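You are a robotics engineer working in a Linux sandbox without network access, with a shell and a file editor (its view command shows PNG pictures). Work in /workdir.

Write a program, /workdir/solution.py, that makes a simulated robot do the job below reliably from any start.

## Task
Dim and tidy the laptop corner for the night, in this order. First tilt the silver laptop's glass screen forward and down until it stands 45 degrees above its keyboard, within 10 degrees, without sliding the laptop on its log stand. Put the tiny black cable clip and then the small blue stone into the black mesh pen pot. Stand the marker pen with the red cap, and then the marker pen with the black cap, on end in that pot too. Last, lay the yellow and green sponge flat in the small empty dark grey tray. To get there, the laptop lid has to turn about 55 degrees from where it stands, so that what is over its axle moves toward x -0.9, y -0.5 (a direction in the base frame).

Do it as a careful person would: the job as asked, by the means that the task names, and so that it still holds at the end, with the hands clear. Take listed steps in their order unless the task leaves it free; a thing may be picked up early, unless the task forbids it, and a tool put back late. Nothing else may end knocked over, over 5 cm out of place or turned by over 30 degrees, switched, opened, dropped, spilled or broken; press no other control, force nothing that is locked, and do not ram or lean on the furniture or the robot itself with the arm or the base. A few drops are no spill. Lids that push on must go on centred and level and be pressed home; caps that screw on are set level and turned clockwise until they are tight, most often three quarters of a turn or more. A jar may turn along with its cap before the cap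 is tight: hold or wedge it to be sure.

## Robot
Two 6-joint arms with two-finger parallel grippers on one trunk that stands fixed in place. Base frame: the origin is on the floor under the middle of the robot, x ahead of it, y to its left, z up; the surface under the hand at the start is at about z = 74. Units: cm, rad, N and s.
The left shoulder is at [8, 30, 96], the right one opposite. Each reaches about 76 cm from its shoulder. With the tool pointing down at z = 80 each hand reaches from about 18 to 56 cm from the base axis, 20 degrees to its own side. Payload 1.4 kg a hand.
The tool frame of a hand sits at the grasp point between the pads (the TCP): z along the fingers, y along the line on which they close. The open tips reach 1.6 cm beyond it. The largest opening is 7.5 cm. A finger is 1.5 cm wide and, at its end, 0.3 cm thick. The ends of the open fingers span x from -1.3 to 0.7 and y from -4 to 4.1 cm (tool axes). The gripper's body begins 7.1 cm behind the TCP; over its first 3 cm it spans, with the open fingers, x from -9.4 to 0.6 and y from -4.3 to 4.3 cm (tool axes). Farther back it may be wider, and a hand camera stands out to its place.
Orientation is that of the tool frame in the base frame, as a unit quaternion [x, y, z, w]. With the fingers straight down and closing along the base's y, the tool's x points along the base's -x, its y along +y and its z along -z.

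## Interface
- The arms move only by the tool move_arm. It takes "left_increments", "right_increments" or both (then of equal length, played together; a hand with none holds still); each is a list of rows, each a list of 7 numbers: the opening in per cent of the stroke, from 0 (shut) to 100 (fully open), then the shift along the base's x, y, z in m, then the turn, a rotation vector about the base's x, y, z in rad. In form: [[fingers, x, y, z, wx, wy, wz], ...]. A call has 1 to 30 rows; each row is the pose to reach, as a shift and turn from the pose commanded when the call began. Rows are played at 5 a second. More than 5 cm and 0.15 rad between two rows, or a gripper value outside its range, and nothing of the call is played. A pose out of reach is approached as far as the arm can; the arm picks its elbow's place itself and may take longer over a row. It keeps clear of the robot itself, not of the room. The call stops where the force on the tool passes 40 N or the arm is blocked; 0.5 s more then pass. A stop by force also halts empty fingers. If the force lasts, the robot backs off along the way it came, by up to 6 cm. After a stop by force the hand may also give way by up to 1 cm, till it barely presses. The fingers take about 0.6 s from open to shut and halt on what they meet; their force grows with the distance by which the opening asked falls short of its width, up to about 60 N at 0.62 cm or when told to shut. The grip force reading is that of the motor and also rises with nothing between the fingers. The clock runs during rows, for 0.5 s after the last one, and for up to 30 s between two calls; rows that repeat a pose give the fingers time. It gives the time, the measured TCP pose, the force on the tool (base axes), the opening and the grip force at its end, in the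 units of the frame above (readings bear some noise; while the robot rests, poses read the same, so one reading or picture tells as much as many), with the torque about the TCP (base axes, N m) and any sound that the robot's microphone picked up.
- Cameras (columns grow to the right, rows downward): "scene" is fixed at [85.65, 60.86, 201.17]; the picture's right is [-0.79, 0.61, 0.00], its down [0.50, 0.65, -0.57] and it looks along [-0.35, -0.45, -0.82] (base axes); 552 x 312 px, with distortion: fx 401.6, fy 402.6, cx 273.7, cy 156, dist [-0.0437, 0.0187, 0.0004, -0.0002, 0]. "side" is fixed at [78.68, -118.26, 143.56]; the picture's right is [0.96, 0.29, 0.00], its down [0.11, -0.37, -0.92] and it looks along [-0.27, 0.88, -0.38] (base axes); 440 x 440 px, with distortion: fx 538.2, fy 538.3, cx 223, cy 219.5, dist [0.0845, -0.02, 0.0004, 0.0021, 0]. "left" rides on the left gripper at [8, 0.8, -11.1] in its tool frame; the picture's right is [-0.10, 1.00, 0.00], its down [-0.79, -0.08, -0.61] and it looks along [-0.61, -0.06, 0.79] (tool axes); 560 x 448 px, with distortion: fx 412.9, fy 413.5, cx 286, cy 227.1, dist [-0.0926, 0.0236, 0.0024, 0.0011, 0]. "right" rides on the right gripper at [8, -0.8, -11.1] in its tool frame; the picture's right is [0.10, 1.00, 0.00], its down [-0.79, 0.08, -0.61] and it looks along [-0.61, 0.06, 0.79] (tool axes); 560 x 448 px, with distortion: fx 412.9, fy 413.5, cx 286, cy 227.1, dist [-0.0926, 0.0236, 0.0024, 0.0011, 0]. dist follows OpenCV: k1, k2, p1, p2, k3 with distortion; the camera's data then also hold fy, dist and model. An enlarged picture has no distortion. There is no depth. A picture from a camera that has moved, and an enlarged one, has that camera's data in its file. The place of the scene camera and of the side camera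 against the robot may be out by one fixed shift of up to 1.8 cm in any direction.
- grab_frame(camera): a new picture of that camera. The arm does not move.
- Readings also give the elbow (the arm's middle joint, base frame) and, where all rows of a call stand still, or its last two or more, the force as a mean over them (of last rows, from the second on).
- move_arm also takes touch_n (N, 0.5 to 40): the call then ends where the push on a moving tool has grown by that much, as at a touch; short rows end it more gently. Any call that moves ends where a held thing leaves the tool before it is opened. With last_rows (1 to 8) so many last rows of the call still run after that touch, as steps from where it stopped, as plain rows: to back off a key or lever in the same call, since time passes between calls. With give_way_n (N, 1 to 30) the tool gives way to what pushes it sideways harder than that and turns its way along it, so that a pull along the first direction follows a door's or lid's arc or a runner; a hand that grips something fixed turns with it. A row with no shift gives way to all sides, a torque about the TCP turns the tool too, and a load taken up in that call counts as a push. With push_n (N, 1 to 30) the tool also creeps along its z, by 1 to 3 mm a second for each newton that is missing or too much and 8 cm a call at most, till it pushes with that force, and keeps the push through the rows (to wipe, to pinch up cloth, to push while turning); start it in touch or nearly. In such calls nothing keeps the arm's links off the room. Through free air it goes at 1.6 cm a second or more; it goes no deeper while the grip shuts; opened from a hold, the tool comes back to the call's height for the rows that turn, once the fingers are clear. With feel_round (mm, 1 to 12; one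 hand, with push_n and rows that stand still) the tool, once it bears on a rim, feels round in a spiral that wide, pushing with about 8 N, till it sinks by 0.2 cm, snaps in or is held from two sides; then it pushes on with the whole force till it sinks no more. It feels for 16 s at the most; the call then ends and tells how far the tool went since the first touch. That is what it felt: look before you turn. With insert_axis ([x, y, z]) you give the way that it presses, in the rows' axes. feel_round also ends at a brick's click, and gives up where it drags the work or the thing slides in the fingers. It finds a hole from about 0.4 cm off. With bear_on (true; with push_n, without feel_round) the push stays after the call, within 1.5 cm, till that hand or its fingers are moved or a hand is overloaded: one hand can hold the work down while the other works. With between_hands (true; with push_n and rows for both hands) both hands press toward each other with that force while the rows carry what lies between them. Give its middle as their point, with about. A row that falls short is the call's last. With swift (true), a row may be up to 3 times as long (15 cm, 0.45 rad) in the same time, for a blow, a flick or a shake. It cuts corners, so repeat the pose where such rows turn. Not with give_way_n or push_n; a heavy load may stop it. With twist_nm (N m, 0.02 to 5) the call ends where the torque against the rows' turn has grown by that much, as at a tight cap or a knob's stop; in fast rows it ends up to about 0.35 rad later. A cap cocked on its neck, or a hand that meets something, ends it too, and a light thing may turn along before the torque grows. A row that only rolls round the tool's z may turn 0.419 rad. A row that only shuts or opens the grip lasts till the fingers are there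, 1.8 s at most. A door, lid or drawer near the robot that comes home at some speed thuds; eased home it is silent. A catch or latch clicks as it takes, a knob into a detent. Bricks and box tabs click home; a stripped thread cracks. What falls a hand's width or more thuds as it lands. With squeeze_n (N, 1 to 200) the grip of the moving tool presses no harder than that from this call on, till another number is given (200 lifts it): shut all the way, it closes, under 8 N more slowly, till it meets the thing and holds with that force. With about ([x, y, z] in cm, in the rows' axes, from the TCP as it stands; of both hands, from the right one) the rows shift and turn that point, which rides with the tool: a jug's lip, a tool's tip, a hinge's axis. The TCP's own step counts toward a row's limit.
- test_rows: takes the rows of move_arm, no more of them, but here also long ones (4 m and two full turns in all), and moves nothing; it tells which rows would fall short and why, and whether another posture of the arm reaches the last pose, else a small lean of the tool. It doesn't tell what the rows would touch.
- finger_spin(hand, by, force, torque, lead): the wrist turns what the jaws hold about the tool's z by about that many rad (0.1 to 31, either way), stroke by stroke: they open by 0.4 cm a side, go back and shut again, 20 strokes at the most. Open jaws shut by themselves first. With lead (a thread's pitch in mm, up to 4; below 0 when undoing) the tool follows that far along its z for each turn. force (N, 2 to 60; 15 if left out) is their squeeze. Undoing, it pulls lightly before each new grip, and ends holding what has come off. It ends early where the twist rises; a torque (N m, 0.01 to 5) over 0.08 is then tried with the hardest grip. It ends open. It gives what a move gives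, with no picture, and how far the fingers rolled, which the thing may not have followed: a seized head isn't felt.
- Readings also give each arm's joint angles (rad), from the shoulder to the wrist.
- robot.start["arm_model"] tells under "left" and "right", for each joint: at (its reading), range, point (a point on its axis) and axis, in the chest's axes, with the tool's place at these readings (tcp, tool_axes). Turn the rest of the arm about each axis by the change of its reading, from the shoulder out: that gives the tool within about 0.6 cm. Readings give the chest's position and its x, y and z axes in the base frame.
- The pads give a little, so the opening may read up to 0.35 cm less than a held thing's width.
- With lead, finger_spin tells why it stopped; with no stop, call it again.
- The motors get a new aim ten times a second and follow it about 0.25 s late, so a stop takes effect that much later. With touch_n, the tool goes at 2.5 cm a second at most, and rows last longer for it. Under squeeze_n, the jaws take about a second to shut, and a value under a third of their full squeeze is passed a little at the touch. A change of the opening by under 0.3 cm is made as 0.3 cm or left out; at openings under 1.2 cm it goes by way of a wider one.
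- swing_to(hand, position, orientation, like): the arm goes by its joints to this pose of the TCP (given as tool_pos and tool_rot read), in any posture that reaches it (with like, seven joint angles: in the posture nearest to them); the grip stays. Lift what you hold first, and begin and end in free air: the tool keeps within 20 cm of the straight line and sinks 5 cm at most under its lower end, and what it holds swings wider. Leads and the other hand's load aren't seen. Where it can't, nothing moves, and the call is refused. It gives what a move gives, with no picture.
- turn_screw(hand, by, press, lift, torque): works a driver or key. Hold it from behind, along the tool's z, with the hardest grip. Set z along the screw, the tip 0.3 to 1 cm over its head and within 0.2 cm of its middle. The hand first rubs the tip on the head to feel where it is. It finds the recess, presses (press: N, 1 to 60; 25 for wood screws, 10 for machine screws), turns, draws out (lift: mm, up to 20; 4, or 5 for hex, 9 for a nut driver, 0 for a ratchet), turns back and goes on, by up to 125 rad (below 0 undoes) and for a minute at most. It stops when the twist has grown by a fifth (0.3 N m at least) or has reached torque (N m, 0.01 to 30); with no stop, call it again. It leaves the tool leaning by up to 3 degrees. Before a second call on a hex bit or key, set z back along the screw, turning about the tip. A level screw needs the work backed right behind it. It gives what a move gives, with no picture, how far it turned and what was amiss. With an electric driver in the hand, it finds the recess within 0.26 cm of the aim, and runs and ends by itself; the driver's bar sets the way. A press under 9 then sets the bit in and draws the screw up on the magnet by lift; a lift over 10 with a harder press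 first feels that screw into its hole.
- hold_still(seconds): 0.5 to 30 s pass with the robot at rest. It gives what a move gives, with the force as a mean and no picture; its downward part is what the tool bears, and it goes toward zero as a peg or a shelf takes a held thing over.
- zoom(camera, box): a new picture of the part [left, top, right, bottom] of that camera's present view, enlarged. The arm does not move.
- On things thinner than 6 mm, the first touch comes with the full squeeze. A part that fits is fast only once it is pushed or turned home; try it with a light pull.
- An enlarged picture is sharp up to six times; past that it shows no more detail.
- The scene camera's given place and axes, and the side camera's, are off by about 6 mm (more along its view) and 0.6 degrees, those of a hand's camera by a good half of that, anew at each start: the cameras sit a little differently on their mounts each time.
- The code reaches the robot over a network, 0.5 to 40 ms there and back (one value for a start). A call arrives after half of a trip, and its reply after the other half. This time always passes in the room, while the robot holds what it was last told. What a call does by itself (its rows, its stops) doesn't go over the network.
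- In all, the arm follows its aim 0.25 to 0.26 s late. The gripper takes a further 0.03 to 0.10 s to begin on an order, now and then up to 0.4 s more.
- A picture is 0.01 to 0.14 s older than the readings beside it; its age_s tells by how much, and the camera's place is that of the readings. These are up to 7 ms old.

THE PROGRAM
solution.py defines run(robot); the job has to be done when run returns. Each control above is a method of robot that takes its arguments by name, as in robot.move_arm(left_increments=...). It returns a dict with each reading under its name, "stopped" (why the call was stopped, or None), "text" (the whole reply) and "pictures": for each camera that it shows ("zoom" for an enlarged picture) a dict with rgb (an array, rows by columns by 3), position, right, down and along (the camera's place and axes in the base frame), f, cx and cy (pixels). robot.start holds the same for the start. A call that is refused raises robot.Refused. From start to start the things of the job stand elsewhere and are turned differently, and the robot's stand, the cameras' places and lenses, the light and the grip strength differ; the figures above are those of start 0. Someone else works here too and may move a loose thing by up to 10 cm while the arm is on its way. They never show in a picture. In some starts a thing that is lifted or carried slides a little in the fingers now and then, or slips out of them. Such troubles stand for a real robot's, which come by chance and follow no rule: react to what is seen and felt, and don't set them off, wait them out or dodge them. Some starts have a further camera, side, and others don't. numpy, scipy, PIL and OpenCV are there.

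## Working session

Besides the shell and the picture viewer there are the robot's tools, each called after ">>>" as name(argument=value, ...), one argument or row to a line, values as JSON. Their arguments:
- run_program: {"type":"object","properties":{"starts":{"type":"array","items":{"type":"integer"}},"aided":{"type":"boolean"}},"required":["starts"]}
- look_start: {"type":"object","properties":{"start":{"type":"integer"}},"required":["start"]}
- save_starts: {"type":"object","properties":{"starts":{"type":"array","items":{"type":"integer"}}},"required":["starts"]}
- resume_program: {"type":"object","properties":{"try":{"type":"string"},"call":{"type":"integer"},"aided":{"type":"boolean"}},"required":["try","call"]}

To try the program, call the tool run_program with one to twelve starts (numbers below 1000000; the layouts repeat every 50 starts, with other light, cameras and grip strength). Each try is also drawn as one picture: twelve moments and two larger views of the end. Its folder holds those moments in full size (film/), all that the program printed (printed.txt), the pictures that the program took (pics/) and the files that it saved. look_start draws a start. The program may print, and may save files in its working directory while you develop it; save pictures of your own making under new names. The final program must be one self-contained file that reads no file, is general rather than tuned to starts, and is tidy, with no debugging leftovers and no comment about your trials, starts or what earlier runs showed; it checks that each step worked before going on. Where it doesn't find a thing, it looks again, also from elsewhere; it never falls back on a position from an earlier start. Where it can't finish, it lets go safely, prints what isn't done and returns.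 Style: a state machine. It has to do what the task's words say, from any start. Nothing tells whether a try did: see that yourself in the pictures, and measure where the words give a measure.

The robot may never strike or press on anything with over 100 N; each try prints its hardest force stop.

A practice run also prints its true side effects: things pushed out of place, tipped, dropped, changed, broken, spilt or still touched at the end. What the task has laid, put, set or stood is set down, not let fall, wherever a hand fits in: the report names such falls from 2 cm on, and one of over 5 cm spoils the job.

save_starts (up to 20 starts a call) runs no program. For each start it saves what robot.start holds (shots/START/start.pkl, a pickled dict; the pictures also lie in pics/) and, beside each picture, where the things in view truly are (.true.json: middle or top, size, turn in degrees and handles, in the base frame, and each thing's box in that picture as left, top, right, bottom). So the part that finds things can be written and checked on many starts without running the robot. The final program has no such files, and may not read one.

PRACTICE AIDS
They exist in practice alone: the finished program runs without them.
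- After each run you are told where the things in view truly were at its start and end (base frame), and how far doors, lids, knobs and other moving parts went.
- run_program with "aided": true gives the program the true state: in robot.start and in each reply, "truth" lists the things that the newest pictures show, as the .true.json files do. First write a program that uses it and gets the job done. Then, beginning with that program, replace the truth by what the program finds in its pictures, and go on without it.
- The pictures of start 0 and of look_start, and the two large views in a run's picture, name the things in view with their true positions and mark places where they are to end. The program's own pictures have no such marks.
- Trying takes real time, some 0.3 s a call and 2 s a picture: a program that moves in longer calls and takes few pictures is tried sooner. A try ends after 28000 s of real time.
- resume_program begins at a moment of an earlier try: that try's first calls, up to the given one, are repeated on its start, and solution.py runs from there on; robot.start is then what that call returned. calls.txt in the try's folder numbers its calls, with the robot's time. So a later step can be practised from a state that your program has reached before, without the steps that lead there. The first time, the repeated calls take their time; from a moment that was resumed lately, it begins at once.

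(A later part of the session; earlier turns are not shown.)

>>> run_program(
  starts=[265,266,267,271,274,275],
  aided=true,
)

```text
start 265: the program ran to its end; ended at 461 s after 192 calls; force stops 0; side effects: none; picture: runs/055_start265/film.png
truly, at the start (base frame, cm): laptop lid middle [64.0, 22.9, 95.8], turned to 100.1 degrees (shut 0.0, open 125.0); cable clip middle [37.2, -32.6, 75.1], turned 133.0 degrees; pen pot middle [62.0, -12.0, 78.9], turned -90.0 degrees; blue stone middle [44.7, -11.2, 75.2], turned 129.0 degrees; marker pen middle [44.8, -40.9, 74.9], turned 44.0 degrees; pen pot top [62.0, -12.0, 74.4], turned -90.0 degrees; marker pen middle [51.0, -15.0, 74.9], turned -90.0 degrees; sponge middle [40.1, -24.8, 75.6]; parts tray top [61.0, -34.3, 74.3], turned 90.0 degrees; laptop control key middle [44.7, 27.0, 84.2], slid to -0.0 (shut 0.0, open 0.2); laptop function key middle [45.8, 25.1, 84.2], slid to -0.0 (shut 0.0, open 0.2); laptop shift key middle [47.1, 27.1, 84.2], slid to -0.0 (shut 0.0, open 0.2); laptop caps key middle [48.5, 29.2, 84.2], slid to -0.0 (shut 0.0, open 0.2); laptop alt key middle [46.9, 23.2, 84.2], slid to -0.0 (shut 0.0, open 0.2); laptop a key middle [49.6, 27.3, 84.2], slid to -0.0 (shut 0.0, open 0.2); laptop tab key middle [50.3, 30.2, 84.2], slid to -0.0 (shut 0.0, open 0.2)
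truly, at the end (base frame, cm): laptop lid middle [55.1, 17.8, 92.3], turned to 42.3 degrees (shut 0.0, open 125.0); cable clip middle [62.9, -10.3, 75.5], turned -177.0 degrees; pen pot middle [61.4, -12.0, 78.9], turned -90.0 degrees; blue stone middle [59.7, -12.6, 75.8], turned 103.0 degrees; marker pen middle [63.2, -12.9, 81.2], turned 148.0 degrees; pen pot top [61.4, -12.0, 74.4], turned -90.0 degrees; marker pen middle [60.2, -10.0, 81.1], turned 4.0 degrees; sponge middle [60.9, -34.3, 76.0]; parts tray top [61.0, -34.3, 74.3], turned 90.0 degrees; laptop shift key middle [47.1, 27.1, 84.2], slid to -0.0 (shut 0.0, open 0.2); computer mouse middle [46.5, -58.1, 76.1], turned -92.0 degrees; computer mouse scroll wheel middle [49.2, -57.9, 76.7], turned to -0.0 degrees (shut 0.0, open 360.0); charging pad middle [56.2, -50.0, 74.5], turned -90.0 degrees; parts tray middle [61.0, -34.3, 74.8], turned 90.0 degrees; laptop space key middle [50.7, 16.6, 84.2], slid to -0.0 (shut 0.0, open 0.2)
truly, parts that move: laptop lid turns from 0 (shut) to 125 (open) degrees: 100.1 at the start, 42.3 to 100.1 on the way, 42.3 at the end; laptop control key slides from 0 (shut) to 2 (open) mm: -0 at the start, -0 to -0 on the way, -0 at the end; laptop function key slides from 0 (shut) to 2 (open) mm: -0 at the start, -0 to -0 on the way, -0 at the end; laptop shift key slides from 0 (shut) to 2 (open) mm: -0 at the start, -0 to -0 on the way, -0 at the end; laptop caps key slides from 0 (shut) to 2 (open) mm: -0 at the start, -0 to -0 on the way, -0 at the end; laptop alt key slides from 0 (shut) to 2 (open) mm: -0 at the start, -0 to -0 on the way, -0 at the end; laptop a key slides from 0 (shut) to 2 (open) mm: -0 at the start, -0 to -0 on the way, -0 at the end; laptop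 tab key slides from 0 (shut) to 2 (open) mm: -0 at the start, -0 to -0 on the way, -0 at the end
{'OPENBLAS_NUM_THREADS': '1', 'OMP_NUM_THREADS': '1'} 2
Setback in AIM: stopped in row 5 (right hand): the held thing left the tool; the commanded pose is now the measured one
cpu 67 calls 193 MB 456

start 266: the program ran to its end; ended at 451 s after 176 calls; force stops 0; side effects: none; picture: runs/055_start266/film.png
truly, at the start (base frame, cm): laptop lid middle [59.0, 27.9, 95.8], turned to 100.1 degrees (shut 0.0, open 125.0); cable clip middle [39.6, -15.0, 75.1], turned 16.0 degrees; pen pot middle [55.8, -9.2, 78.9], turned -105.0 degrees; blue stone middle [40.2, -4.2, 75.2], turned 52.0 degrees; marker pen middle [35.0, -33.0, 74.9], turned -168.0 degrees; pen pot top [55.8, -9.2, 74.4], turned -105.0 degrees; marker pen middle [48.9, -22.6, 74.9], turned 91.0 degrees; sponge middle [29.9, -8.8, 75.6]; parts tray top [56.0, -22.0, 74.3], turned -90.0 degrees; laptop function key middle [40.8, 30.1, 84.2], slid to -0.0 (shut 0.0, open 0.2); laptop control key middle [39.7, 32.0, 84.2], slid to -0.0 (shut 0.0, open 0.2); laptop alt key middle [41.9, 28.2, 84.2], slid to -0.0 (shut 0.0, open 0.2); laptop shift key middle [42.1, 32.1, 84.2], slid to -0.0 (shut 0.0, open 0.2); laptop z key middle [43.8, 29.3, 84.2], slid to -0.0 (shut 0.0, open 0.2); laptop a key middle [44.6, 32.3, 84.2], slid to -0.0 (shut 0.0, open 0.2); laptop caps key middle [43.5, 34.2, 84.2], slid to -0.0 (shut 0.0, open 0.2)
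truly, at the end (base frame, cm): laptop lid middle [50.4, 23.0, 92.7], turned to 44.9 degrees (shut 0.0, open 125.0); cable clip middle [55.3, -10.8, 75.5], turned -86.0 degrees; pen pot middle [55.5, -8.4, 78.9], turned -104.0 degrees; blue stone middle [53.8, -8.2, 75.8], turned -12.0 degrees; marker pen middle [57.1, -8.5, 81.1], turned 18.0 degrees; pen pot top [55.5, -8.4, 74.4], turned -104.0 degrees; marker pen middle [55.3, -6.2, 81.1], turned -22.0 degrees; sponge middle [55.4, -22.0, 76.0]; parts tray top [56.0, -22.0, 74.3], turned -90.0 degrees; laptop shift key middle [42.1, 32.1, 84.2], slid to -0.0 (shut 0.0, open 0.2); computer mouse middle [41.5, -53.1, 76.1], turned -92.0 degrees; computer mouse scroll wheel middle [44.2, -52.9, 76.7], turned to -0.0 degrees (shut 0.0, open 360.0); charging pad middle [51.2, -45.0, 74.5], turned -90.0 degrees; laptop c key middle [46.0, 25.5, 84.2], slid to -0.0 (shut 0.0, open 0.2); laptop f key middle [47.8, 26.6, 84.2], slid to -0.0 (shut 0.0, open 0.2); laptop r key middle [49.7, 27.6, 84.2], slid to -0.0 (shut 0.0, open 0.2)
truly, parts that move: laptop lid turns from 0 (shut) to 125 (open) degrees: 100.1 at the start, 44.9 to 100.1 on the way, 44.9 at the end; laptop function key slides from 0 (shut) to 2 (open) mm: -0 at the start, -0 to -0 on the way, -0 at the end; laptop control key slides from 0 (shut) to 2 (open) mm: -0 at the start, -0 to -0 on the way, -0 at the end; laptop alt key slides from 0 (shut) to 2 (open) mm: -0 at the start, -0 to -0 on the way, -0 at the end; laptop shift key slides from 0 (shut) to 2 (open) mm: -0 at the start, -0 to -0 on the way, -0 at the end; laptop z key slides from 0 (shut) to 2 (open) mm: -0 at the start, -0 to -0 on the way, -0 at the end; laptop a key slides from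 0 (shut) to 2 (open) mm: -0 at the start, -0 to -0 on the way, -0 at the end; laptop caps key slides from 0 (shut) to 2 (open) mm: -0 at the start, -0 to -0 on the way, -0 at the end
{'OPENBLAS_NUM_THREADS': '1', 'OMP_NUM_THREADS': '1'} 2
cpu 74 calls 177 MB 448

start 267: the program ran to its end; ended at 464 s after 188 calls; force stops 0; side effects: none; picture: runs/055_start267/film.png
truly, at the start (base frame, cm): laptop lid middle [64.0, 32.9, 95.8], turned to 100.1 degrees (shut 0.0, open 125.0); cable clip middle [45.7, -6.9, 75.1], turned 116.0 degrees; pen pot middle [62.0, -2.0, 78.9], turned -90.0 degrees; blue stone middle [44.7, 1.0, 75.2], turned -91.0 degrees; marker pen middle [48.0, -28.9, 74.9], turned -168.0 degrees; pen pot top [62.0, -2.0, 74.4], turned -90.0 degrees; marker pen middle [51.0, -5.0, 74.9], turned -90.0 degrees; sponge middle [35.5, -10.3, 75.6]; parts tray top [59.4, -16.4, 74.3], turned -108.0 degrees; laptop function key middle [45.8, 35.1, 84.2], slid to -0.0 (shut 0.0, open 0.2); laptop alt key middle [46.9, 33.2, 84.2], slid to -0.0 (shut 0.0, open 0.2); laptop control key middle [44.7, 37.0, 84.2], slid to -0.0 (shut 0.0, open 0.2); laptop z key middle [48.8, 34.3, 84.2], slid to -0.0 (shut 0.0, open 0.2); laptop shift key middle [47.1, 37.1, 84.2], slid to -0.0 (shut 0.0, open 0.2); laptop x key middle [49.9, 32.4, 84.2], slid to -0.0 (shut 0.0, open 0.2); laptop c key middle [51.0, 30.5, 84.2], slid to -0.0 (shut 0.0, open 0.2)
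truly, at the end (base frame, cm): laptop lid middle [54.9, 27.7, 92.1], turned to 41.2 degrees (shut 0.0, open 125.0); cable clip middle [63.5, -0.4, 75.5], turned 61.0 degrees; pen pot middle [61.6, -1.8, 78.9], turned -90.0 degrees; blue stone middle [63.1, -3.2, 76.2], turned 31.0 degrees; marker pen middle [61.7, 0.4, 81.1], turned -117.0 degrees; pen pot top [61.6, -1.8, 74.4], turned -90.0 degrees; marker pen middle [59.9, -2.7, 81.1], turned 29.0 degrees; sponge middle [59.3, -16.5, 76.0]; parts tray top [59.4, -16.4, 74.3], turned -108.0 degrees; laptop shift key middle [47.1, 37.1, 84.2], slid to -0.0 (shut 0.0, open 0.2); computer mouse middle [46.5, -48.1, 76.1], turned -92.0 degrees; charging pad middle [56.2, -40.0, 74.5], turned -90.0 degrees; laptop space key middle [50.7, 26.6, 84.2], slid to -0.0 (shut 0.0, open 0.2); laptop middle [52.9, 24.5, 83.5], turned -60.0 degrees; log laptop stand middle [52.1, 24.9, 78.4], turned -60.0 degrees; laptop n key middle [54.3, 24.8, 84.2], slid to -0.0 (shut 0.0, open 0.2)
truly, parts that move: laptop lid turns from 0 (shut) to 125 (open) degrees: 100.1 at the start, 41.2 to 100.1 on the way, 41.2 at the end; laptop function key slides from 0 (shut) to 2 (open) mm: -0 at the start, -0 to -0 on the way, -0 at the end; laptop alt key slides from 0 (shut) to 2 (open) mm: -0 at the start, -0 to -0 on the way, -0 at the end; laptop control key slides from 0 (shut) to 2 (open) mm: -0 at the start, -0 to -0 on the way, -0 at the end; laptop z key slides from 0 (shut) to 2 (open) mm: -0 at the start, -0 to -0 on the way, -0 at the end; laptop shift key slides from 0 (shut) to 2 (open) mm: -0 at the start, -0 to -0 on the way, -0 at the end; laptop x key slides from 0 (shut) to 2 (open) mm: -0 at the start, -0 to -0 on the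 way, -0 at the end; laptop c key slides from 0 (shut) to 2 (open) mm: -0 at the start, -0 to -0 on the way, -0 at the end
{'OPENBLAS_NUM_THREADS': '1', 'OMP_NUM_THREADS': '1'} 2
cpu 62 calls 189 MB 447

start 271: the program ran to its end; ended at 463 s after 178 calls; force stops 0; side effects: none; picture: runs/055_start271/film.png
truly, at the start (base frame, cm): laptop lid middle [54.0, 27.9, 95.8], turned to 100.1 degrees (shut 0.0, open 125.0); cable clip middle [23.8, -31.8, 75.1], turned -180.0 degrees; pen pot middle [51.6, -9.4, 78.9], turned -4.0 degrees; blue stone middle [26.0, -6.3, 75.2], turned -119.0 degrees; marker pen middle [34.6, -24.3, 74.9], turned -88.0 degrees; pen pot top [51.6, -9.4, 74.4], turned -4.0 degrees; marker pen middle [37.4, -8.1, 74.9], turned 79.0 degrees; sponge middle [25.9, -17.4, 75.6]; parts tray top [46.0, -26.8, 74.3], turned -80.0 degrees; laptop control key middle [34.7, 32.0, 84.2], slid to -0.0 (shut 0.0, open 0.2); laptop function key middle [35.8, 30.1, 84.2], slid to -0.0 (shut 0.0, open 0.2); laptop alt key middle [36.9, 28.2, 84.2], slid to -0.0 (shut 0.0, open 0.2); laptop shift key middle [37.1, 32.1, 84.2], slid to -0.0 (shut 0.0, open 0.2); laptop z key middle [38.8, 29.3, 84.2], slid to -0.0 (shut 0.0, open 0.2); laptop caps key middle [38.5, 34.2, 84.2], slid to -0.0 (shut 0.0, open 0.2); laptop a key middle [39.6, 32.3, 84.2], slid to -0.0 (shut 0.0, open 0.2)
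truly, at the end (base frame, cm): laptop lid middle [45.7, 23.1, 93.0], turned to 47.5 degrees (shut 0.0, open 125.0); cable clip middle [49.6, -10.3, 75.5], turned -155.0 degrees; pen pot middle [51.2, -8.7, 78.9], turned -5.0 degrees; blue stone middle [52.0, -10.0, 75.8], turned -63.0 degrees; marker pen middle [51.5, -6.5, 81.2], turned 79.0 degrees; pen pot top [51.2, -8.7, 74.4], turned -5.0 degrees; marker pen middle [49.3, -7.6, 81.1], turned 32.0 degrees; sponge middle [45.8, -26.9, 76.0]; parts tray top [46.0, -26.8, 74.3], turned -80.0 degrees; laptop shift key middle [37.1, 32.1, 84.2], slid to -0.0 (shut 0.0, open 0.2); computer mouse middle [36.5, -53.1, 76.1], turned -92.0 degrees; computer mouse scroll wheel middle [39.2, -52.9, 76.7], turned to -0.0 degrees (shut 0.0, open 360.0); charging pad middle [46.2, -45.0, 74.5], turned -90.0 degrees; parts tray middle [46.0, -26.8, 74.8], turned -80.0 degrees; laptop space key middle [40.7, 21.6, 84.2], slid to -0.0 (shut 0.0, open 0.2); laptop middle [42.9, 19.5, 83.5], turned -60.0 degrees
truly, parts that move: laptop lid turns from 0 (shut) to 125 (open) degrees: 100.1 at the start, 47.5 to 100.1 on the way, 47.5 at the end; laptop control key slides from 0 (shut) to 2 (open) mm: -0 at the start, -0 to -0 on the way, -0 at the end; laptop function key slides from 0 (shut) to 2 (open) mm: -0 at the start, -0 to -0 on the way, -0 at the end; laptop alt key slides from 0 (shut) to 2 (open) mm: -0 at the start, -0 to -0 on the way, -0 at the end; laptop shift key slides from 0 (shut) to 2 (open) mm: -0 at the start, -0 to -0 on the way, -0 at the end; laptop z key slides from 0 (shut) to 2 (open) mm: -0 at the start, -0 to -0 on the way, -0 at the end; laptop caps key slides from 0 (shut) to 2 (open) mm: -0 at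 the start, -0 to -0 on the way, -0 at the end; laptop a key slides from 0 (shut) to 2 (open) mm: -0 at the start, -0 to -0 on the way, -0 at the end
{'OPENBLAS_NUM_THREADS': '1', 'OMP_NUM_THREADS': '1'} 2
cpu 73 calls 179 MB 445

start 274: the program ran to its end; ended at 449 s after 182 calls; force stops 0; side effects: none; picture: runs/055_start274/film.png
truly, at the start (base frame, cm): laptop lid middle [59.0, 27.9, 95.8], turned to 100.1 degrees (shut 0.0, open 125.0); cable clip middle [28.6, -32.6, 75.1], turned 16.0 degrees; pen pot middle [57.0, -7.0, 78.9], turned -90.0 degrees; blue stone middle [40.0, -10.1, 75.2], turned 64.0 degrees; marker pen middle [45.2, -26.3, 74.9], turned -67.0 degrees; pen pot top [57.0, -7.0, 74.4], turned -90.0 degrees; marker pen middle [46.0, -10.0, 74.9], turned -90.0 degrees; sponge middle [33.8, -19.7, 75.6]; parts tray top [56.0, -22.0, 74.3], turned -90.0 degrees; laptop function key middle [40.8, 30.1, 84.2], slid to -0.0 (shut 0.0, open 0.2); laptop control key middle [39.7, 32.0, 84.2], slid to -0.0 (shut 0.0, open 0.2); laptop alt key middle [41.9, 28.2, 84.2], slid to -0.0 (shut 0.0, open 0.2); laptop shift key middle [42.1, 32.1, 84.2], slid to -0.0 (shut 0.0, open 0.2); laptop z key middle [43.8, 29.3, 84.2], slid to -0.0 (shut 0.0, open 0.2); laptop a key middle [44.6, 32.3, 84.2], slid to -0.0 (shut 0.0, open 0.2); laptop caps key middle [43.5, 34.2, 84.2], slid to -0.0 (shut 0.0, open 0.2)
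truly, at the end (base frame, cm): laptop lid middle [50.4, 23.0, 92.7], turned to 45.4 degrees (shut 0.0, open 125.0); cable clip middle [55.0, -7.4, 75.1], turned 78.0 degrees; pen pot middle [57.1, -7.0, 78.9], turned -90.0 degrees; blue stone middle [59.0, -7.3, 75.6], turned 59.0 degrees; marker pen middle [56.0, -5.2, 81.2], turned 129.0 degrees; pen pot top [57.1, -7.0, 74.4], turned -90.0 degrees; marker pen middle [56.6, -8.6, 81.1], turned 10.0 degrees; sponge middle [55.4, -22.1, 76.0]; parts tray top [56.0, -22.0, 74.3], turned -90.0 degrees; laptop shift key middle [42.1, 32.1, 84.2], slid to -0.0 (shut 0.0, open 0.2); computer mouse middle [41.5, -53.1, 76.1], turned -92.0 degrees; computer mouse scroll wheel middle [44.2, -52.9, 76.7], turned to -0.0 degrees (shut 0.0, open 360.0); charging pad middle [51.2, -45.0, 74.5], turned -90.0 degrees; laptop space key middle [45.7, 21.6, 84.2], slid to -0.0 (shut 0.0, open 0.2); laptop middle [47.9, 19.5, 83.5], turned -60.0 degrees; parts tray middle [56.0, -22.0, 74.8], turned -90.0 degrees
truly, parts that move: laptop lid turns from 0 (shut) to 125 (open) degrees: 100.1 at the start, 45.4 to 100.1 on the way, 45.4 at the end; laptop function key slides from 0 (shut) to 2 (open) mm: -0 at the start, -0 to -0 on the way, -0 at the end; laptop control key slides from 0 (shut) to 2 (open) mm: -0 at the start, -0 to -0 on the way, -0 at the end; laptop alt key slides from 0 (shut) to 2 (open) mm: -0 at the start, -0 to -0 on the way, -0 at the end; laptop shift key slides from 0 (shut) to 2 (open) mm: -0 at the start, -0 to -0 on the way, -0 at the end; laptop z key slides from 0 (shut) to 2 (open) mm: -0 at the start, -0 to -0 on the way, -0 at the end; laptop a key slides from 0 (shut) to 2 (open) mm: -0 at the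 start, -0 to -0 on the way, -0 at the end; laptop caps key slides from 0 (shut) to 2 (open) mm: -0 at the start, -0 to -0 on the way, -0 at the end
{'OPENBLAS_NUM_THREADS': '1', 'OMP_NUM_THREADS': '1'} 2
Setback in APPROACH: the cable clip is not where it was
cpu 71 calls 183 MB 453

start 275: the program ran to its end; ended at 429 s after 179 calls; force stops 0; side effects: none; picture: runs/055_start275/film.png
truly, at the start (base frame, cm): laptop lid middle [54.0, 27.9, 95.8], turned to 100.1 degrees (shut 0.0, open 125.0); cable clip middle [35.5, -10.7, 75.1], turned 56.0 degrees; pen pot middle [52.0, -7.0, 78.9], turned -90.0 degrees; blue stone middle [22.9, -3.9, 75.2], turned -6.0 degrees; marker pen middle [33.6, -36.4, 74.9], turned 30.0 degrees; pen pot top [52.0, -7.0, 74.4], turned -90.0 degrees; marker pen middle [41.8, -11.2, 74.9], turned -94.0 degrees; sponge middle [28.4, -21.4, 75.6]; parts tray top [50.1, -21.3, 74.3], turned -97.0 degrees; laptop control key middle [34.7, 32.0, 84.2], slid to -0.0 (shut 0.0, open 0.2); laptop function key middle [35.8, 30.1, 84.2], slid to -0.0 (shut 0.0, open 0.2); laptop alt key middle [36.9, 28.2, 84.2], slid to -0.0 (shut 0.0, open 0.2); laptop shift key middle [37.1, 32.1, 84.2], slid to -0.0 (shut 0.0, open 0.2); laptop z key middle [38.8, 29.3, 84.2], slid to -0.0 (shut 0.0, open 0.2); laptop caps key middle [38.5, 34.2, 84.2], slid to -0.0 (shut 0.0, open 0.2); laptop a key middle [39.6, 32.3, 84.2], slid to -0.0 (shut 0.0, open 0.2)
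truly, at the end (base frame, cm): laptop lid middle [45.4, 23.0, 92.7], turned to 45.4 degrees (shut 0.0, open 125.0); cable clip middle [52.4, -8.9, 75.5], turned 0.0 degrees; pen pot middle [51.8, -6.5, 78.9], turned -90.0 degrees; blue stone middle [51.3, -5.0, 75.8], turned 156.0 degrees; marker pen middle [54.1, -7.1, 81.2], turned -7.0 degrees; pen pot top [51.8, -6.5, 74.4], turned -90.0 degrees; marker pen middle [52.6, -8.3, 81.0], turned -33.0 degrees; sponge middle [49.7, -21.1, 76.0]; parts tray top [50.1, -21.3, 74.3], turned -97.0 degrees; computer mouse middle [36.5, -53.1, 76.1], turned -92.0 degrees; computer mouse scroll wheel middle [39.2, -52.9, 76.7], turned to -0.0 degrees (shut 0.0, open 360.0); charging pad middle [46.2, -45.0, 74.5], turned -90.0 degrees; laptop space key middle [40.7, 21.6, 84.2], slid to -0.0 (shut 0.0, open 0.2); laptop middle [42.9, 19.5, 83.5], turned -60.0 degrees; parts tray middle [50.1, -21.3, 74.8], turned -97.0 degrees; log laptop stand middle [42.1, 19.9, 78.4], turned -60.0 degrees
truly, parts that move: laptop lid turns from 0 (shut) to 125 (open) degrees: 100.1 at the start, 45.4 to 100.1 on the way, 45.4 at the end; laptop control key slides from 0 (shut) to 2 (open) mm: -0 at the start, -0 to -0 on the way, -0 at the end; laptop function key slides from 0 (shut) to 2 (open) mm: -0 at the start, -0 to -0 on the way, -0 at the end; laptop alt key slides from 0 (shut) to 2 (open) mm: -0 at the start, -0 to -0 on the way, -0 at the end; laptop shift key slides from 0 (shut) to 2 (open) mm: -0 at the start, -0 to -0 on the way, -0 at the end; laptop z key slides from 0 (shut) to 2 (open) mm: -0 at the start, -0 to -0 on the way, -0 at the end; laptop caps key slides from 0 (shut) to 2 (open) mm: -0 at the start, -0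 to -0 on the way, -0 at the end; laptop a key slides from 0 (shut) to 2 (open) mm: -0 at the start, -0 to -0 on the way, -0 at the end
{'OPENBLAS_NUM_THREADS': '1', 'OMP_NUM_THREADS': '1'} 2
cpu 65 calls 180 MB 439
```

>>> run_program(
  starts=[286,287,289,300,301,304],
  aided=true,
)

```text
start 286: the program ran to its end; ended at 459 s after 181 calls; force stops 0; side effects: none; picture: runs/056_start286/film.png
truly, at the start (base frame, cm): laptop lid middle [59.0, 22.9, 95.8], turned to 100.1 degrees (shut 0.0, open 125.0); cable clip middle [41.2, -21.2, 75.1], turned 171.0 degrees; pen pot middle [57.2, -14.5, 78.9], turned -6.0 degrees; blue stone middle [41.5, -15.4, 75.2], turned -129.0 degrees; marker pen middle [38.8, -35.1, 74.9], turned -65.0 degrees; pen pot top [57.2, -14.5, 74.4], turned -6.0 degrees; marker pen middle [47.0, -15.8, 74.9], turned -95.0 degrees; sponge middle [29.9, -15.8, 75.6]; parts tray top [56.3, -29.4, 74.3], turned 79.0 degrees; laptop control key middle [39.7, 27.0, 84.2], slid to -0.0 (shut 0.0, open 0.2); laptop shift key middle [42.1, 27.1, 84.2], slid to -0.0 (shut 0.0, open 0.2); laptop caps key middle [43.5, 29.2, 84.2], slid to -0.0 (shut 0.0, open 0.2); laptop function key middle [40.8, 25.1, 84.2], slid to -0.0 (shut 0.0, open 0.2); laptop a key middle [44.6, 27.3, 84.2], slid to -0.0 (shut 0.0, open 0.2); laptop tab key middle [45.3, 30.2, 84.2], slid to -0.0 (shut 0.0, open 0.2); laptop q key middle [46.4, 28.3, 84.2], slid to -0.0 (shut 0.0, open 0.2)
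truly, at the end (base frame, cm): laptop lid middle [50.5, 18.1, 92.9], turned to 46.2 degrees (shut 0.0, open 125.0); cable clip middle [55.9, -16.2, 75.2], turned 67.0 degrees; pen pot middle [57.3, -14.1, 78.9], turned -7.0 degrees; blue stone middle [58.9, -15.1, 75.6], turned 166.0 degrees; marker pen middle [57.9, -11.9, 81.1], turned -110.0 degrees; pen pot top [57.3, -14.1, 74.4], turned -7.0 degrees; marker pen middle [55.3, -12.9, 81.1], turned 22.0 degrees; sponge middle [55.7, -29.1, 76.0]; parts tray top [56.3, -29.4, 74.3], turned 79.0 degrees; laptop shift key middle [42.1, 27.1, 84.2], slid to -0.0 (shut 0.0, open 0.2); computer mouse middle [41.5, -58.1, 76.1], turned -92.0 degrees; computer mouse scroll wheel middle [44.2, -57.9, 76.7], turned to -0.0 degrees (shut 0.0, open 360.0); charging pad middle [51.2, -50.0, 74.5], turned -90.0 degrees; parts tray middle [56.3, -29.4, 74.8], turned 79.0 degrees; laptop space key middle [45.7, 16.6, 84.2], slid to -0.0 (shut 0.0, open 0.2); laptop middle [47.9, 14.5, 83.5], turned -60.0 degrees
truly, parts that move: laptop lid turns from 0 (shut) to 125 (open) degrees: 100.1 at the start, 46.2 to 100.1 on the way, 46.2 at the end; laptop control key slides from 0 (shut) to 2 (open) mm: -0 at the start, -0 to -0 on the way, -0 at the end; laptop shift key slides from 0 (shut) to 2 (open) mm: -0 at the start, -0 to -0 on the way, -0 at the end; laptop caps key slides from 0 (shut) to 2 (open) mm: -0 at the start, -0 to -0 on the way, -0 at the end; laptop function key slides from 0 (shut) to 2 (open) mm: -0 at the start, -0 to -0 on the way, -0 at the end; laptop a key slides from 0 (shut) to 2 (open) mm: -0 at the start, -0 to -0 on the way, -0 at the end; laptop tab key slides from 0 (shut) to 2 (open) mm: -0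 at the start, -0 to -0 on the way, -0 at the end; laptop q key slides from 0 (shut) to 2 (open) mm: -0 at the start, -0 to -0 on the way, -0 at the end
{'OPENBLAS_NUM_THREADS': '1', 'OMP_NUM_THREADS': '1'} 2
cpu 65 calls 182 MB 440

start 287: the program ran to its end; ended at 455 s after 180 calls; force stops 0; side effects: none; picture: runs/056_start287/film.png
truly, at the start (base frame, cm): laptop lid middle [54.0, 27.9, 95.8], turned to 100.1 degrees (shut 0.0, open 125.0); cable clip middle [33.4, -20.0, 75.1], turned 59.0 degrees; pen pot middle [52.0, -7.0, 78.9], turned -90.0 degrees; blue stone middle [35.1, -4.3, 75.2], turned 122.0 degrees; marker pen middle [32.3, -34.6, 74.9], turned -149.0 degrees; pen pot top [52.0, -7.0, 74.4], turned -90.0 degrees; marker pen middle [41.0, -10.0, 74.9], turned -90.0 degrees; sponge middle [26.1, -7.6, 75.6]; parts tray top [50.4, -23.2, 74.3], turned 107.0 degrees; laptop control key middle [34.7, 32.0, 84.2], slid to -0.0 (shut 0.0, open 0.2); laptop function key middle [35.8, 30.1, 84.2], slid to -0.0 (shut 0.0, open 0.2); laptop alt key middle [36.9, 28.2, 84.2], slid to -0.0 (shut 0.0, open 0.2); laptop shift key middle [37.1, 32.1, 84.2], slid to -0.0 (shut 0.0, open 0.2); laptop z key middle [38.8, 29.3, 84.2], slid to -0.0 (shut 0.0, open 0.2); laptop caps key middle [38.5, 34.2, 84.2], slid to -0.0 (shut 0.0, open 0.2); laptop a key middle [39.6, 32.3, 84.2], slid to -0.0 (shut 0.0, open 0.2)
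truly, at the end (base frame, cm): laptop lid middle [45.2, 22.9, 92.5], turned to 43.5 degrees (shut 0.0, open 125.0); cable clip middle [50.9, -6.6, 75.2], turned 79.0 degrees; pen pot middle [53.2, -6.5, 78.9], turned -85.0 degrees; blue stone middle [53.8, -4.8, 75.6], turned 54.0 degrees; marker pen middle [53.6, -8.4, 81.1], turned 116.0 degrees; pen pot top [53.2, -6.5, 74.4], turned -85.0 degrees; marker pen middle [55.4, -7.1, 81.1], turned 72.0 degrees; sponge middle [50.0, -23.2, 76.0]; parts tray top [50.4, -23.2, 74.3], turned 107.0 degrees; computer mouse middle [36.5, -53.1, 76.1], turned -92.0 degrees; computer mouse scroll wheel middle [39.2, -52.9, 76.7], turned to -0.0 degrees (shut 0.0, open 360.0); charging pad middle [46.2, -45.0, 74.5], turned -90.0 degrees; laptop space key middle [40.7, 21.6, 84.2], slid to -0.0 (shut 0.0, open 0.2); parts tray middle [50.4, -23.2, 74.8], turned 107.0 degrees; laptop b key middle [43.2, 21.7, 84.2], slid to -0.0 (shut 0.0, open 0.2); laptop middle [42.9, 19.5, 83.5], turned -60.0 degrees
truly, parts that move: laptop lid turns from 0 (shut) to 125 (open) degrees: 100.1 at the start, 43.5 to 100.1 on the way, 43.5 at the end; laptop control key slides from 0 (shut) to 2 (open) mm: -0 at the start, -0 to -0 on the way, -0 at the end; laptop function key slides from 0 (shut) to 2 (open) mm: -0 at the start, -0 to -0 on the way, -0 at the end; laptop alt key slides from 0 (shut) to 2 (open) mm: -0 at the start, -0 to -0 on the way, -0 at the end; laptop shift key slides from 0 (shut) to 2 (open) mm: -0 at the start, -0 to -0 on the way, -0 at the end; laptop z key slides from 0 (shut) to 2 (open) mm: -0 at the start, -0 to -0 on the way, -0 at the end; laptop caps key slides from 0 (shut) to 2 (open) mm: -0 at the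 start, -0 to -0 on the way, -0 at the end; laptop a key slides from 0 (shut) to 2 (open) mm: -0 at the start, -0 to -0 on the way, -0 at the end
{'OPENBLAS_NUM_THREADS': '1', 'OMP_NUM_THREADS': '1'} 2
cpu 69 calls 181 MB 444

start 289: the program ran to its end; ended at 469 s after 196 calls; force stops 0; side effects: none; picture: runs/056_start289/film.png
truly, at the start (base frame, cm): laptop lid middle [64.0, 22.9, 95.8], turned to 100.1 degrees (shut 0.0, open 125.0); cable clip middle [42.0, -27.2, 75.1], turned -46.0 degrees; pen pot middle [61.8, -17.2, 78.9], turned 81.0 degrees; blue stone middle [34.4, -11.3, 75.2], turned -119.0 degrees; marker pen middle [43.1, -39.4, 74.9], turned 142.0 degrees; pen pot top [61.8, -17.2, 74.4], turned 81.0 degrees; marker pen middle [51.4, -14.5, 74.9], turned -66.0 degrees; sponge middle [42.4, -16.8, 75.6]; parts tray top [57.2, -31.9, 74.3], turned -92.0 degrees; laptop control key middle [44.7, 27.0, 84.2], slid to -0.0 (shut 0.0, open 0.2); laptop function key middle [45.8, 25.1, 84.2], slid to -0.0 (shut 0.0, open 0.2); laptop shift key middle [47.1, 27.1, 84.2], slid to -0.0 (shut 0.0, open 0.2); laptop caps key middle [48.5, 29.2, 84.2], slid to -0.0 (shut 0.0, open 0.2); laptop alt key middle [46.9, 23.2, 84.2], slid to -0.0 (shut 0.0, open 0.2); laptop a key middle [49.6, 27.3, 84.2], slid to -0.0 (shut 0.0, open 0.2); laptop z key middle [48.8, 24.3, 84.2], slid to -0.0 (shut 0.0, open 0.2)
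truly, at the end (base frame, cm): laptop lid middle [55.6, 18.1, 93.0], turned to 46.9 degrees (shut 0.0, open 125.0); cable clip middle [59.3, -16.4, 75.2], turned -77.0 degrees; pen pot middle [61.7, -16.4, 78.9], turned 77.0 degrees; blue stone middle [62.2, -15.0, 75.8], turned 102.0 degrees; marker pen middle [63.5, -17.7, 81.2], turned -174.0 degrees; pen pot top [61.7, -16.4, 74.4], turned 77.0 degrees; marker pen middle [60.5, -18.2, 81.1], turned -18.0 degrees; sponge middle [56.9, -31.9, 76.0]; parts tray top [57.2, -31.9, 74.3], turned -92.0 degrees; laptop shift key middle [47.1, 27.1, 84.2], slid to -0.0 (shut 0.0, open 0.2); computer mouse middle [46.5, -58.1, 76.1], turned -92.0 degrees; computer mouse scroll wheel middle [49.2, -57.9, 76.7], turned to -0.0 degrees (shut 0.0, open 360.0); parts tray middle [57.2, -31.9, 74.8], turned -92.0 degrees; charging pad middle [56.2, -50.0, 74.5], turned -90.0 degrees; laptop space key middle [50.7, 16.6, 84.2], slid to -0.0 (shut 0.0, open 0.2); laptop middle [52.9, 14.5, 83.5], turned -60.0 degrees
truly, parts that move: laptop lid turns from 0 (shut) to 125 (open) degrees: 100.1 at the start, 46.9 to 100.1 on the way, 46.9 at the end; laptop control key slides from 0 (shut) to 2 (open) mm: -0 at the start, -0 to -0 on the way, -0 at the end; laptop function key slides from 0 (shut) to 2 (open) mm: -0 at the start, -0 to -0 on the way, -0 at the end; laptop shift key slides from 0 (shut) to 2 (open) mm: -0 at the start, -0 to -0 on the way, -0 at the end; laptop caps key slides from 0 (shut) to 2 (open) mm: -0 at the start, -0 to -0 on the way, -0 at the end; laptop alt key slides from 0 (shut) to 2 (open) mm: -0 at the start, -0 to -0 on the way, -0 at the end; laptop a key slides from 0 (shut) to 2 (open) mm: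 -0 at the start, -0 to -0 on the way, -0 at the end; laptop z key slides from 0 (shut) to 2 (open) mm: -0 at the start, -0 to -0 on the way, -0 at the end
{'OPENBLAS_NUM_THREADS': '1', 'OMP_NUM_THREADS': '1'} 2
cpu 66 calls 197 MB 457

start 300: the program ran to its end; ended at 474 s after 187 calls; force stops 0; side effects: none; picture: runs/056_start300/film.png
truly, at the start (base frame, cm): laptop lid middle [59.0, 22.9, 95.8], turned to 100.1 degrees (shut 0.0, open 125.0); cable clip middle [33.7, -32.7, 75.1], turned 128.0 degrees; pen pot middle [57.4, -14.1, 78.9], turned 97.0 degrees; blue stone middle [41.6, -8.6, 75.2], turned 84.0 degrees; marker pen middle [46.5, -32.9, 74.9], turned -79.0 degrees; pen pot top [57.4, -14.1, 74.4], turned 97.0 degrees; marker pen middle [48.6, -14.6, 74.9], turned 90.0 degrees; sponge middle [33.1, -13.3, 75.6]; parts tray top [55.6, -32.6, 74.3], turned -84.0 degrees; laptop control key middle [39.7, 27.0, 84.2], slid to -0.0 (shut 0.0, open 0.2); laptop caps key middle [43.5, 29.2, 84.2], slid to -0.0 (shut 0.0, open 0.2); laptop shift key middle [42.1, 27.1, 84.2], slid to -0.0 (shut 0.0, open 0.2); laptop function key middle [40.8, 25.1, 84.2], slid to -0.0 (shut 0.0, open 0.2); laptop tab key middle [45.3, 30.2, 84.2], slid to -0.0 (shut 0.0, open 0.2); laptop a key middle [44.6, 27.3, 84.2], slid to -0.0 (shut 0.0, open 0.2); laptop q key middle [46.4, 28.3, 84.2], slid to -0.0 (shut 0.0, open 0.2)
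truly, at the end (base frame, cm): laptop lid middle [50.2, 17.8, 92.4], turned to 43.1 degrees (shut 0.0, open 125.0); cable clip middle [58.2, -14.3, 75.1], turned 16.0 degrees; pen pot middle [56.2, -14.9, 78.9], turned 114.0 degrees; blue stone middle [55.7, -13.0, 75.8], turned -152.0 degrees; marker pen middle [55.6, -16.7, 80.9], turned 16.0 degrees; pen pot top [56.2, -14.9, 74.4], turned 114.0 degrees; marker pen middle [53.6, -15.1, 81.1], turned -21.0 degrees; sponge middle [55.0, -32.4, 76.0]; parts tray top [55.6, -32.6, 74.3], turned -84.0 degrees; laptop shift key middle [42.1, 27.1, 84.2], slid to -0.0 (shut 0.0, open 0.2); computer mouse middle [41.5, -58.1, 76.1], turned -92.0 degrees; computer mouse scroll wheel middle [44.2, -57.9, 76.7], turned to -0.0 degrees (shut 0.0, open 360.0); charging pad middle [51.2, -50.0, 74.5], turned -90.0 degrees; parts tray middle [55.6, -32.6, 74.8], turned -84.0 degrees; laptop space key middle [45.7, 16.6, 84.2], slid to -0.0 (shut 0.0, open 0.2); laptop middle [47.9, 14.5, 83.5], turned -60.0 degrees
truly, parts that move: laptop lid turns from 0 (shut) to 125 (open) degrees: 100.1 at the start, 43.1 to 100.1 on the way, 43.1 at the end; laptop control key slides from 0 (shut) to 2 (open) mm: -0 at the start, -0 to -0 on the way, -0 at the end; laptop caps key slides from 0 (shut) to 2 (open) mm: -0 at the start, -0 to -0 on the way, -0 at the end; laptop shift key slides from 0 (shut) to 2 (open) mm: -0 at the start, -0 to -0 on the way, -0 at the end; laptop function key slides from 0 (shut) to 2 (open) mm: -0 at the start, -0 to -0 on the way, -0 at the end; laptop tab key slides from 0 (shut) to 2 (open) mm: -0 at the start, -0 to -0 on the way, -0 at the end; laptop a key slides from 0 (shut) to 2 (open) mm: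 -0 at the start, -0 to -0 on the way, -0 at the end; laptop q key slides from 0 (shut) to 2 (open) mm: -0 at the start, -0 to -0 on the way, -0 at the end
{'OPENBLAS_NUM_THREADS': '1', 'OMP_NUM_THREADS': '1'} 2
cpu 68 calls 188 MB 438

start 301: the program ran to its end; ended at 447 s after 178 calls; force stops 0; side effects: none; picture: runs/056_start301/film.png
truly, at the start (base frame, cm): laptop lid middle [59.0, 22.9, 95.8], turned to 100.1 degrees (shut 0.0, open 125.0); cable clip middle [32.4, -33.3, 75.1], turned 166.0 degrees; pen pot middle [55.2, -15.9, 78.9], turned 16.0 degrees; blue stone middle [29.0, -19.5, 75.2], turned 29.0 degrees; marker pen middle [42.4, -33.8, 74.9], turned 54.0 degrees; pen pot top [55.2, -15.9, 74.4], turned 16.0 degrees; marker pen middle [46.0, -15.0, 74.9], turned -90.0 degrees; sponge middle [37.8, -14.9, 75.6]; parts tray top [56.6, -30.5, 74.3], turned -97.0 degrees; laptop control key middle [39.7, 27.0, 84.2], slid to -0.0 (shut 0.0, open 0.2); laptop shift key middle [42.1, 27.1, 84.2], slid to -0.0 (shut 0.0, open 0.2); laptop caps key middle [43.5, 29.2, 84.2], slid to -0.0 (shut 0.0, open 0.2); laptop function key middle [40.8, 25.1, 84.2], slid to -0.0 (shut 0.0, open 0.2); laptop tab key middle [45.3, 30.2, 84.2], slid to -0.0 (shut 0.0, open 0.2); laptop a key middle [44.6, 27.3, 84.2], slid to -0.0 (shut 0.0, open 0.2); laptop q key middle [46.4, 28.3, 84.2], slid to -0.0 (shut 0.0, open 0.2)
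truly, at the end (base frame, cm): laptop lid middle [50.4, 18.0, 92.7], turned to 45.1 degrees (shut 0.0, open 125.0); cable clip middle [53.3, -15.8, 75.2], turned 97.0 degrees; pen pot middle [55.6, -15.7, 78.9], turned 17.0 degrees; blue stone middle [56.7, -17.1, 75.6], turned 77.0 degrees; marker pen middle [54.6, -13.9, 81.2], turned 125.0 degrees; pen pot top [55.6, -15.7, 74.4], turned 17.0 degrees; marker pen middle [57.7, -14.8, 81.1], turned 60.0 degrees; sponge middle [56.2, -30.3, 76.0]; parts tray top [56.6, -30.5, 74.3], turned -97.0 degrees; computer mouse middle [41.5, -58.1, 76.1], turned -92.0 degrees; computer mouse scroll wheel middle [44.2, -57.9, 76.7], turned to -0.0 degrees (shut 0.0, open 360.0); charging pad middle [51.2, -50.0, 74.5], turned -90.0 degrees; parts tray middle [56.6, -30.5, 74.8], turned -97.0 degrees; laptop space key middle [45.7, 16.6, 84.2], slid to -0.0 (shut 0.0, open 0.2); laptop middle [47.9, 14.5, 83.5], turned -60.0 degrees; midi keyboard tenor d key middle [67.6, -35.8, 79.4], turned to -0.0 degrees (shut 0.0, open 3.0)
truly, parts that move: laptop lid turns from 0 (shut) to 125 (open) degrees: 100.1 at the start, 45.1 to 100.1 on the way, 45.1 at the end; laptop control key slides from 0 (shut) to 2 (open) mm: -0 at the start, -0 to -0 on the way, -0 at the end; laptop shift key slides from 0 (shut) to 2 (open) mm: -0 at the start, -0 to -0 on the way, -0 at the end; laptop caps key slides from 0 (shut) to 2 (open) mm: -0 at the start, -0 to -0 on the way, -0 at the end; laptop function key slides from 0 (shut) to 2 (open) mm: -0 at the start, -0 to -0 on the way, -0 at the end; laptop tab key slides from 0 (shut) to 2 (open) mm: -0 at the start, -0 to -0 on the way, -0 at the end; laptop a key slides from 0 (shut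) to 2 (open) mm: -0 at the start, -0 to -0 on the way, -0 at the end; laptop q key slides from 0 (shut) to 2 (open) mm: -0 at the start, -0 to -0 on the way, -0 at the end
{'OPENBLAS_NUM_THREADS': '1', 'OMP_NUM_THREADS': '1'} 2
cpu 70 calls 179 MB 444

start 304: the program ran to its end; ended at 585 s after 238 calls; force stops 0; side effects: none; picture: runs/056_start304/film.png
truly, at the start (base frame, cm): laptop lid middle [59.0, 27.9, 95.8], turned to 100.1 degrees (shut 0.0, open 125.0); cable clip middle [34.2, -19.5, 75.1], turned -96.0 degrees; pen pot middle [55.4, -9.0, 78.9], turned 78.0 degrees; blue stone middle [42.9, -8.3, 75.2], turned 22.0 degrees; marker pen middle [35.6, -30.4, 74.9], turned 143.0 degrees; pen pot top [55.4, -9.0, 74.4], turned 78.0 degrees; marker pen middle [47.6, -15.3, 74.9], turned 88.0 degrees; sponge middle [31.6, -10.1, 75.6]; parts tray top [56.0, -22.0, 74.3], turned -90.0 degrees; laptop function key middle [40.8, 30.1, 84.2], slid to -0.0 (shut 0.0, open 0.2); laptop control key middle [39.7, 32.0, 84.2], slid to -0.0 (shut 0.0, open 0.2); laptop alt key middle [41.9, 28.2, 84.2], slid to -0.0 (shut 0.0, open 0.2); laptop shift key middle [42.1, 32.1, 84.2], slid to -0.0 (shut 0.0, open 0.2); laptop z key middle [43.8, 29.3, 84.2], slid to -0.0 (shut 0.0, open 0.2); laptop a key middle [44.6, 32.3, 84.2], slid to -0.0 (shut 0.0, open 0.2); laptop caps key middle [43.5, 34.2, 84.2], slid to -0.0 (shut 0.0, open 0.2)
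truly, at the end (base frame, cm): laptop lid middle [50.5, 23.0, 92.9], turned to 46.2 degrees (shut 0.0, open 125.0); cable clip middle [55.8, -7.3, 75.2], turned 30.0 degrees; pen pot middle [58.5, -8.1, 78.9], turned 85.0 degrees; blue stone middle [58.2, -6.5, 75.6], turned -52.0 degrees; marker pen middle [57.1, -9.6, 81.1], turned 22.0 degrees; pen pot top [58.5, -8.1, 74.4], turned 85.0 degrees; marker pen middle [60.5, -9.5, 82.9], turned 152.0 degrees; sponge middle [55.6, -22.3, 76.0]; parts tray top [56.0, -22.0, 74.3], turned -90.0 degrees; laptop shift key middle [42.1, 32.1, 84.2], slid to -0.0 (shut 0.0, open 0.2); computer mouse middle [41.5, -53.1, 76.1], turned -92.0 degrees; computer mouse scroll wheel middle [44.2, -52.9, 76.7], turned to -0.0 degrees (shut 0.0, open 360.0); charging pad middle [51.2, -45.0, 74.5], turned -90.0 degrees; laptop space key middle [45.7, 21.6, 84.2], slid to -0.0 (shut 0.0, open 0.2); laptop middle [47.9, 19.5, 83.5], turned -60.0 degrees; parts tray middle [56.0, -22.0, 74.8], turned -90.0 degrees
truly, parts that move: laptop lid turns from 0 (shut) to 125 (open) degrees: 100.1 at the start, 46.2 to 100.1 on the way, 46.2 at the end; laptop function key slides from 0 (shut) to 2 (open) mm: -0 at the start, -0 to -0 on the way, -0 at the end; laptop control key slides from 0 (shut) to 2 (open) mm: -0 at the start, -0 to -0 on the way, -0 at the end; laptop alt key slides from 0 (shut) to 2 (open) mm: -0 at the start, -0 to -0 on the way, -0 at the end; laptop shift key slides from 0 (shut) to 2 (open) mm: -0 at the start, -0 to -0 on the way, -0 at the end; laptop z key slides from 0 (shut) to 2 (open) mm: -0 at the start, -0 to -0 on the way, -0 at the end; laptop a key slides from 0 (shut) to 2 (open) mm: -0 at the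 start, -0 to -0 on the way, -0 at the end; laptop caps key slides from 0 (shut) to 2 (open) mm: -0 at the start, -0 to -0 on the way, -0 at the end
{'OPENBLAS_NUM_THREADS': '1', 'OMP_NUM_THREADS': '1'} 2
Setback in APPROACH: the blue stone is not where it was
cpu 90 calls 239 MB 468
```

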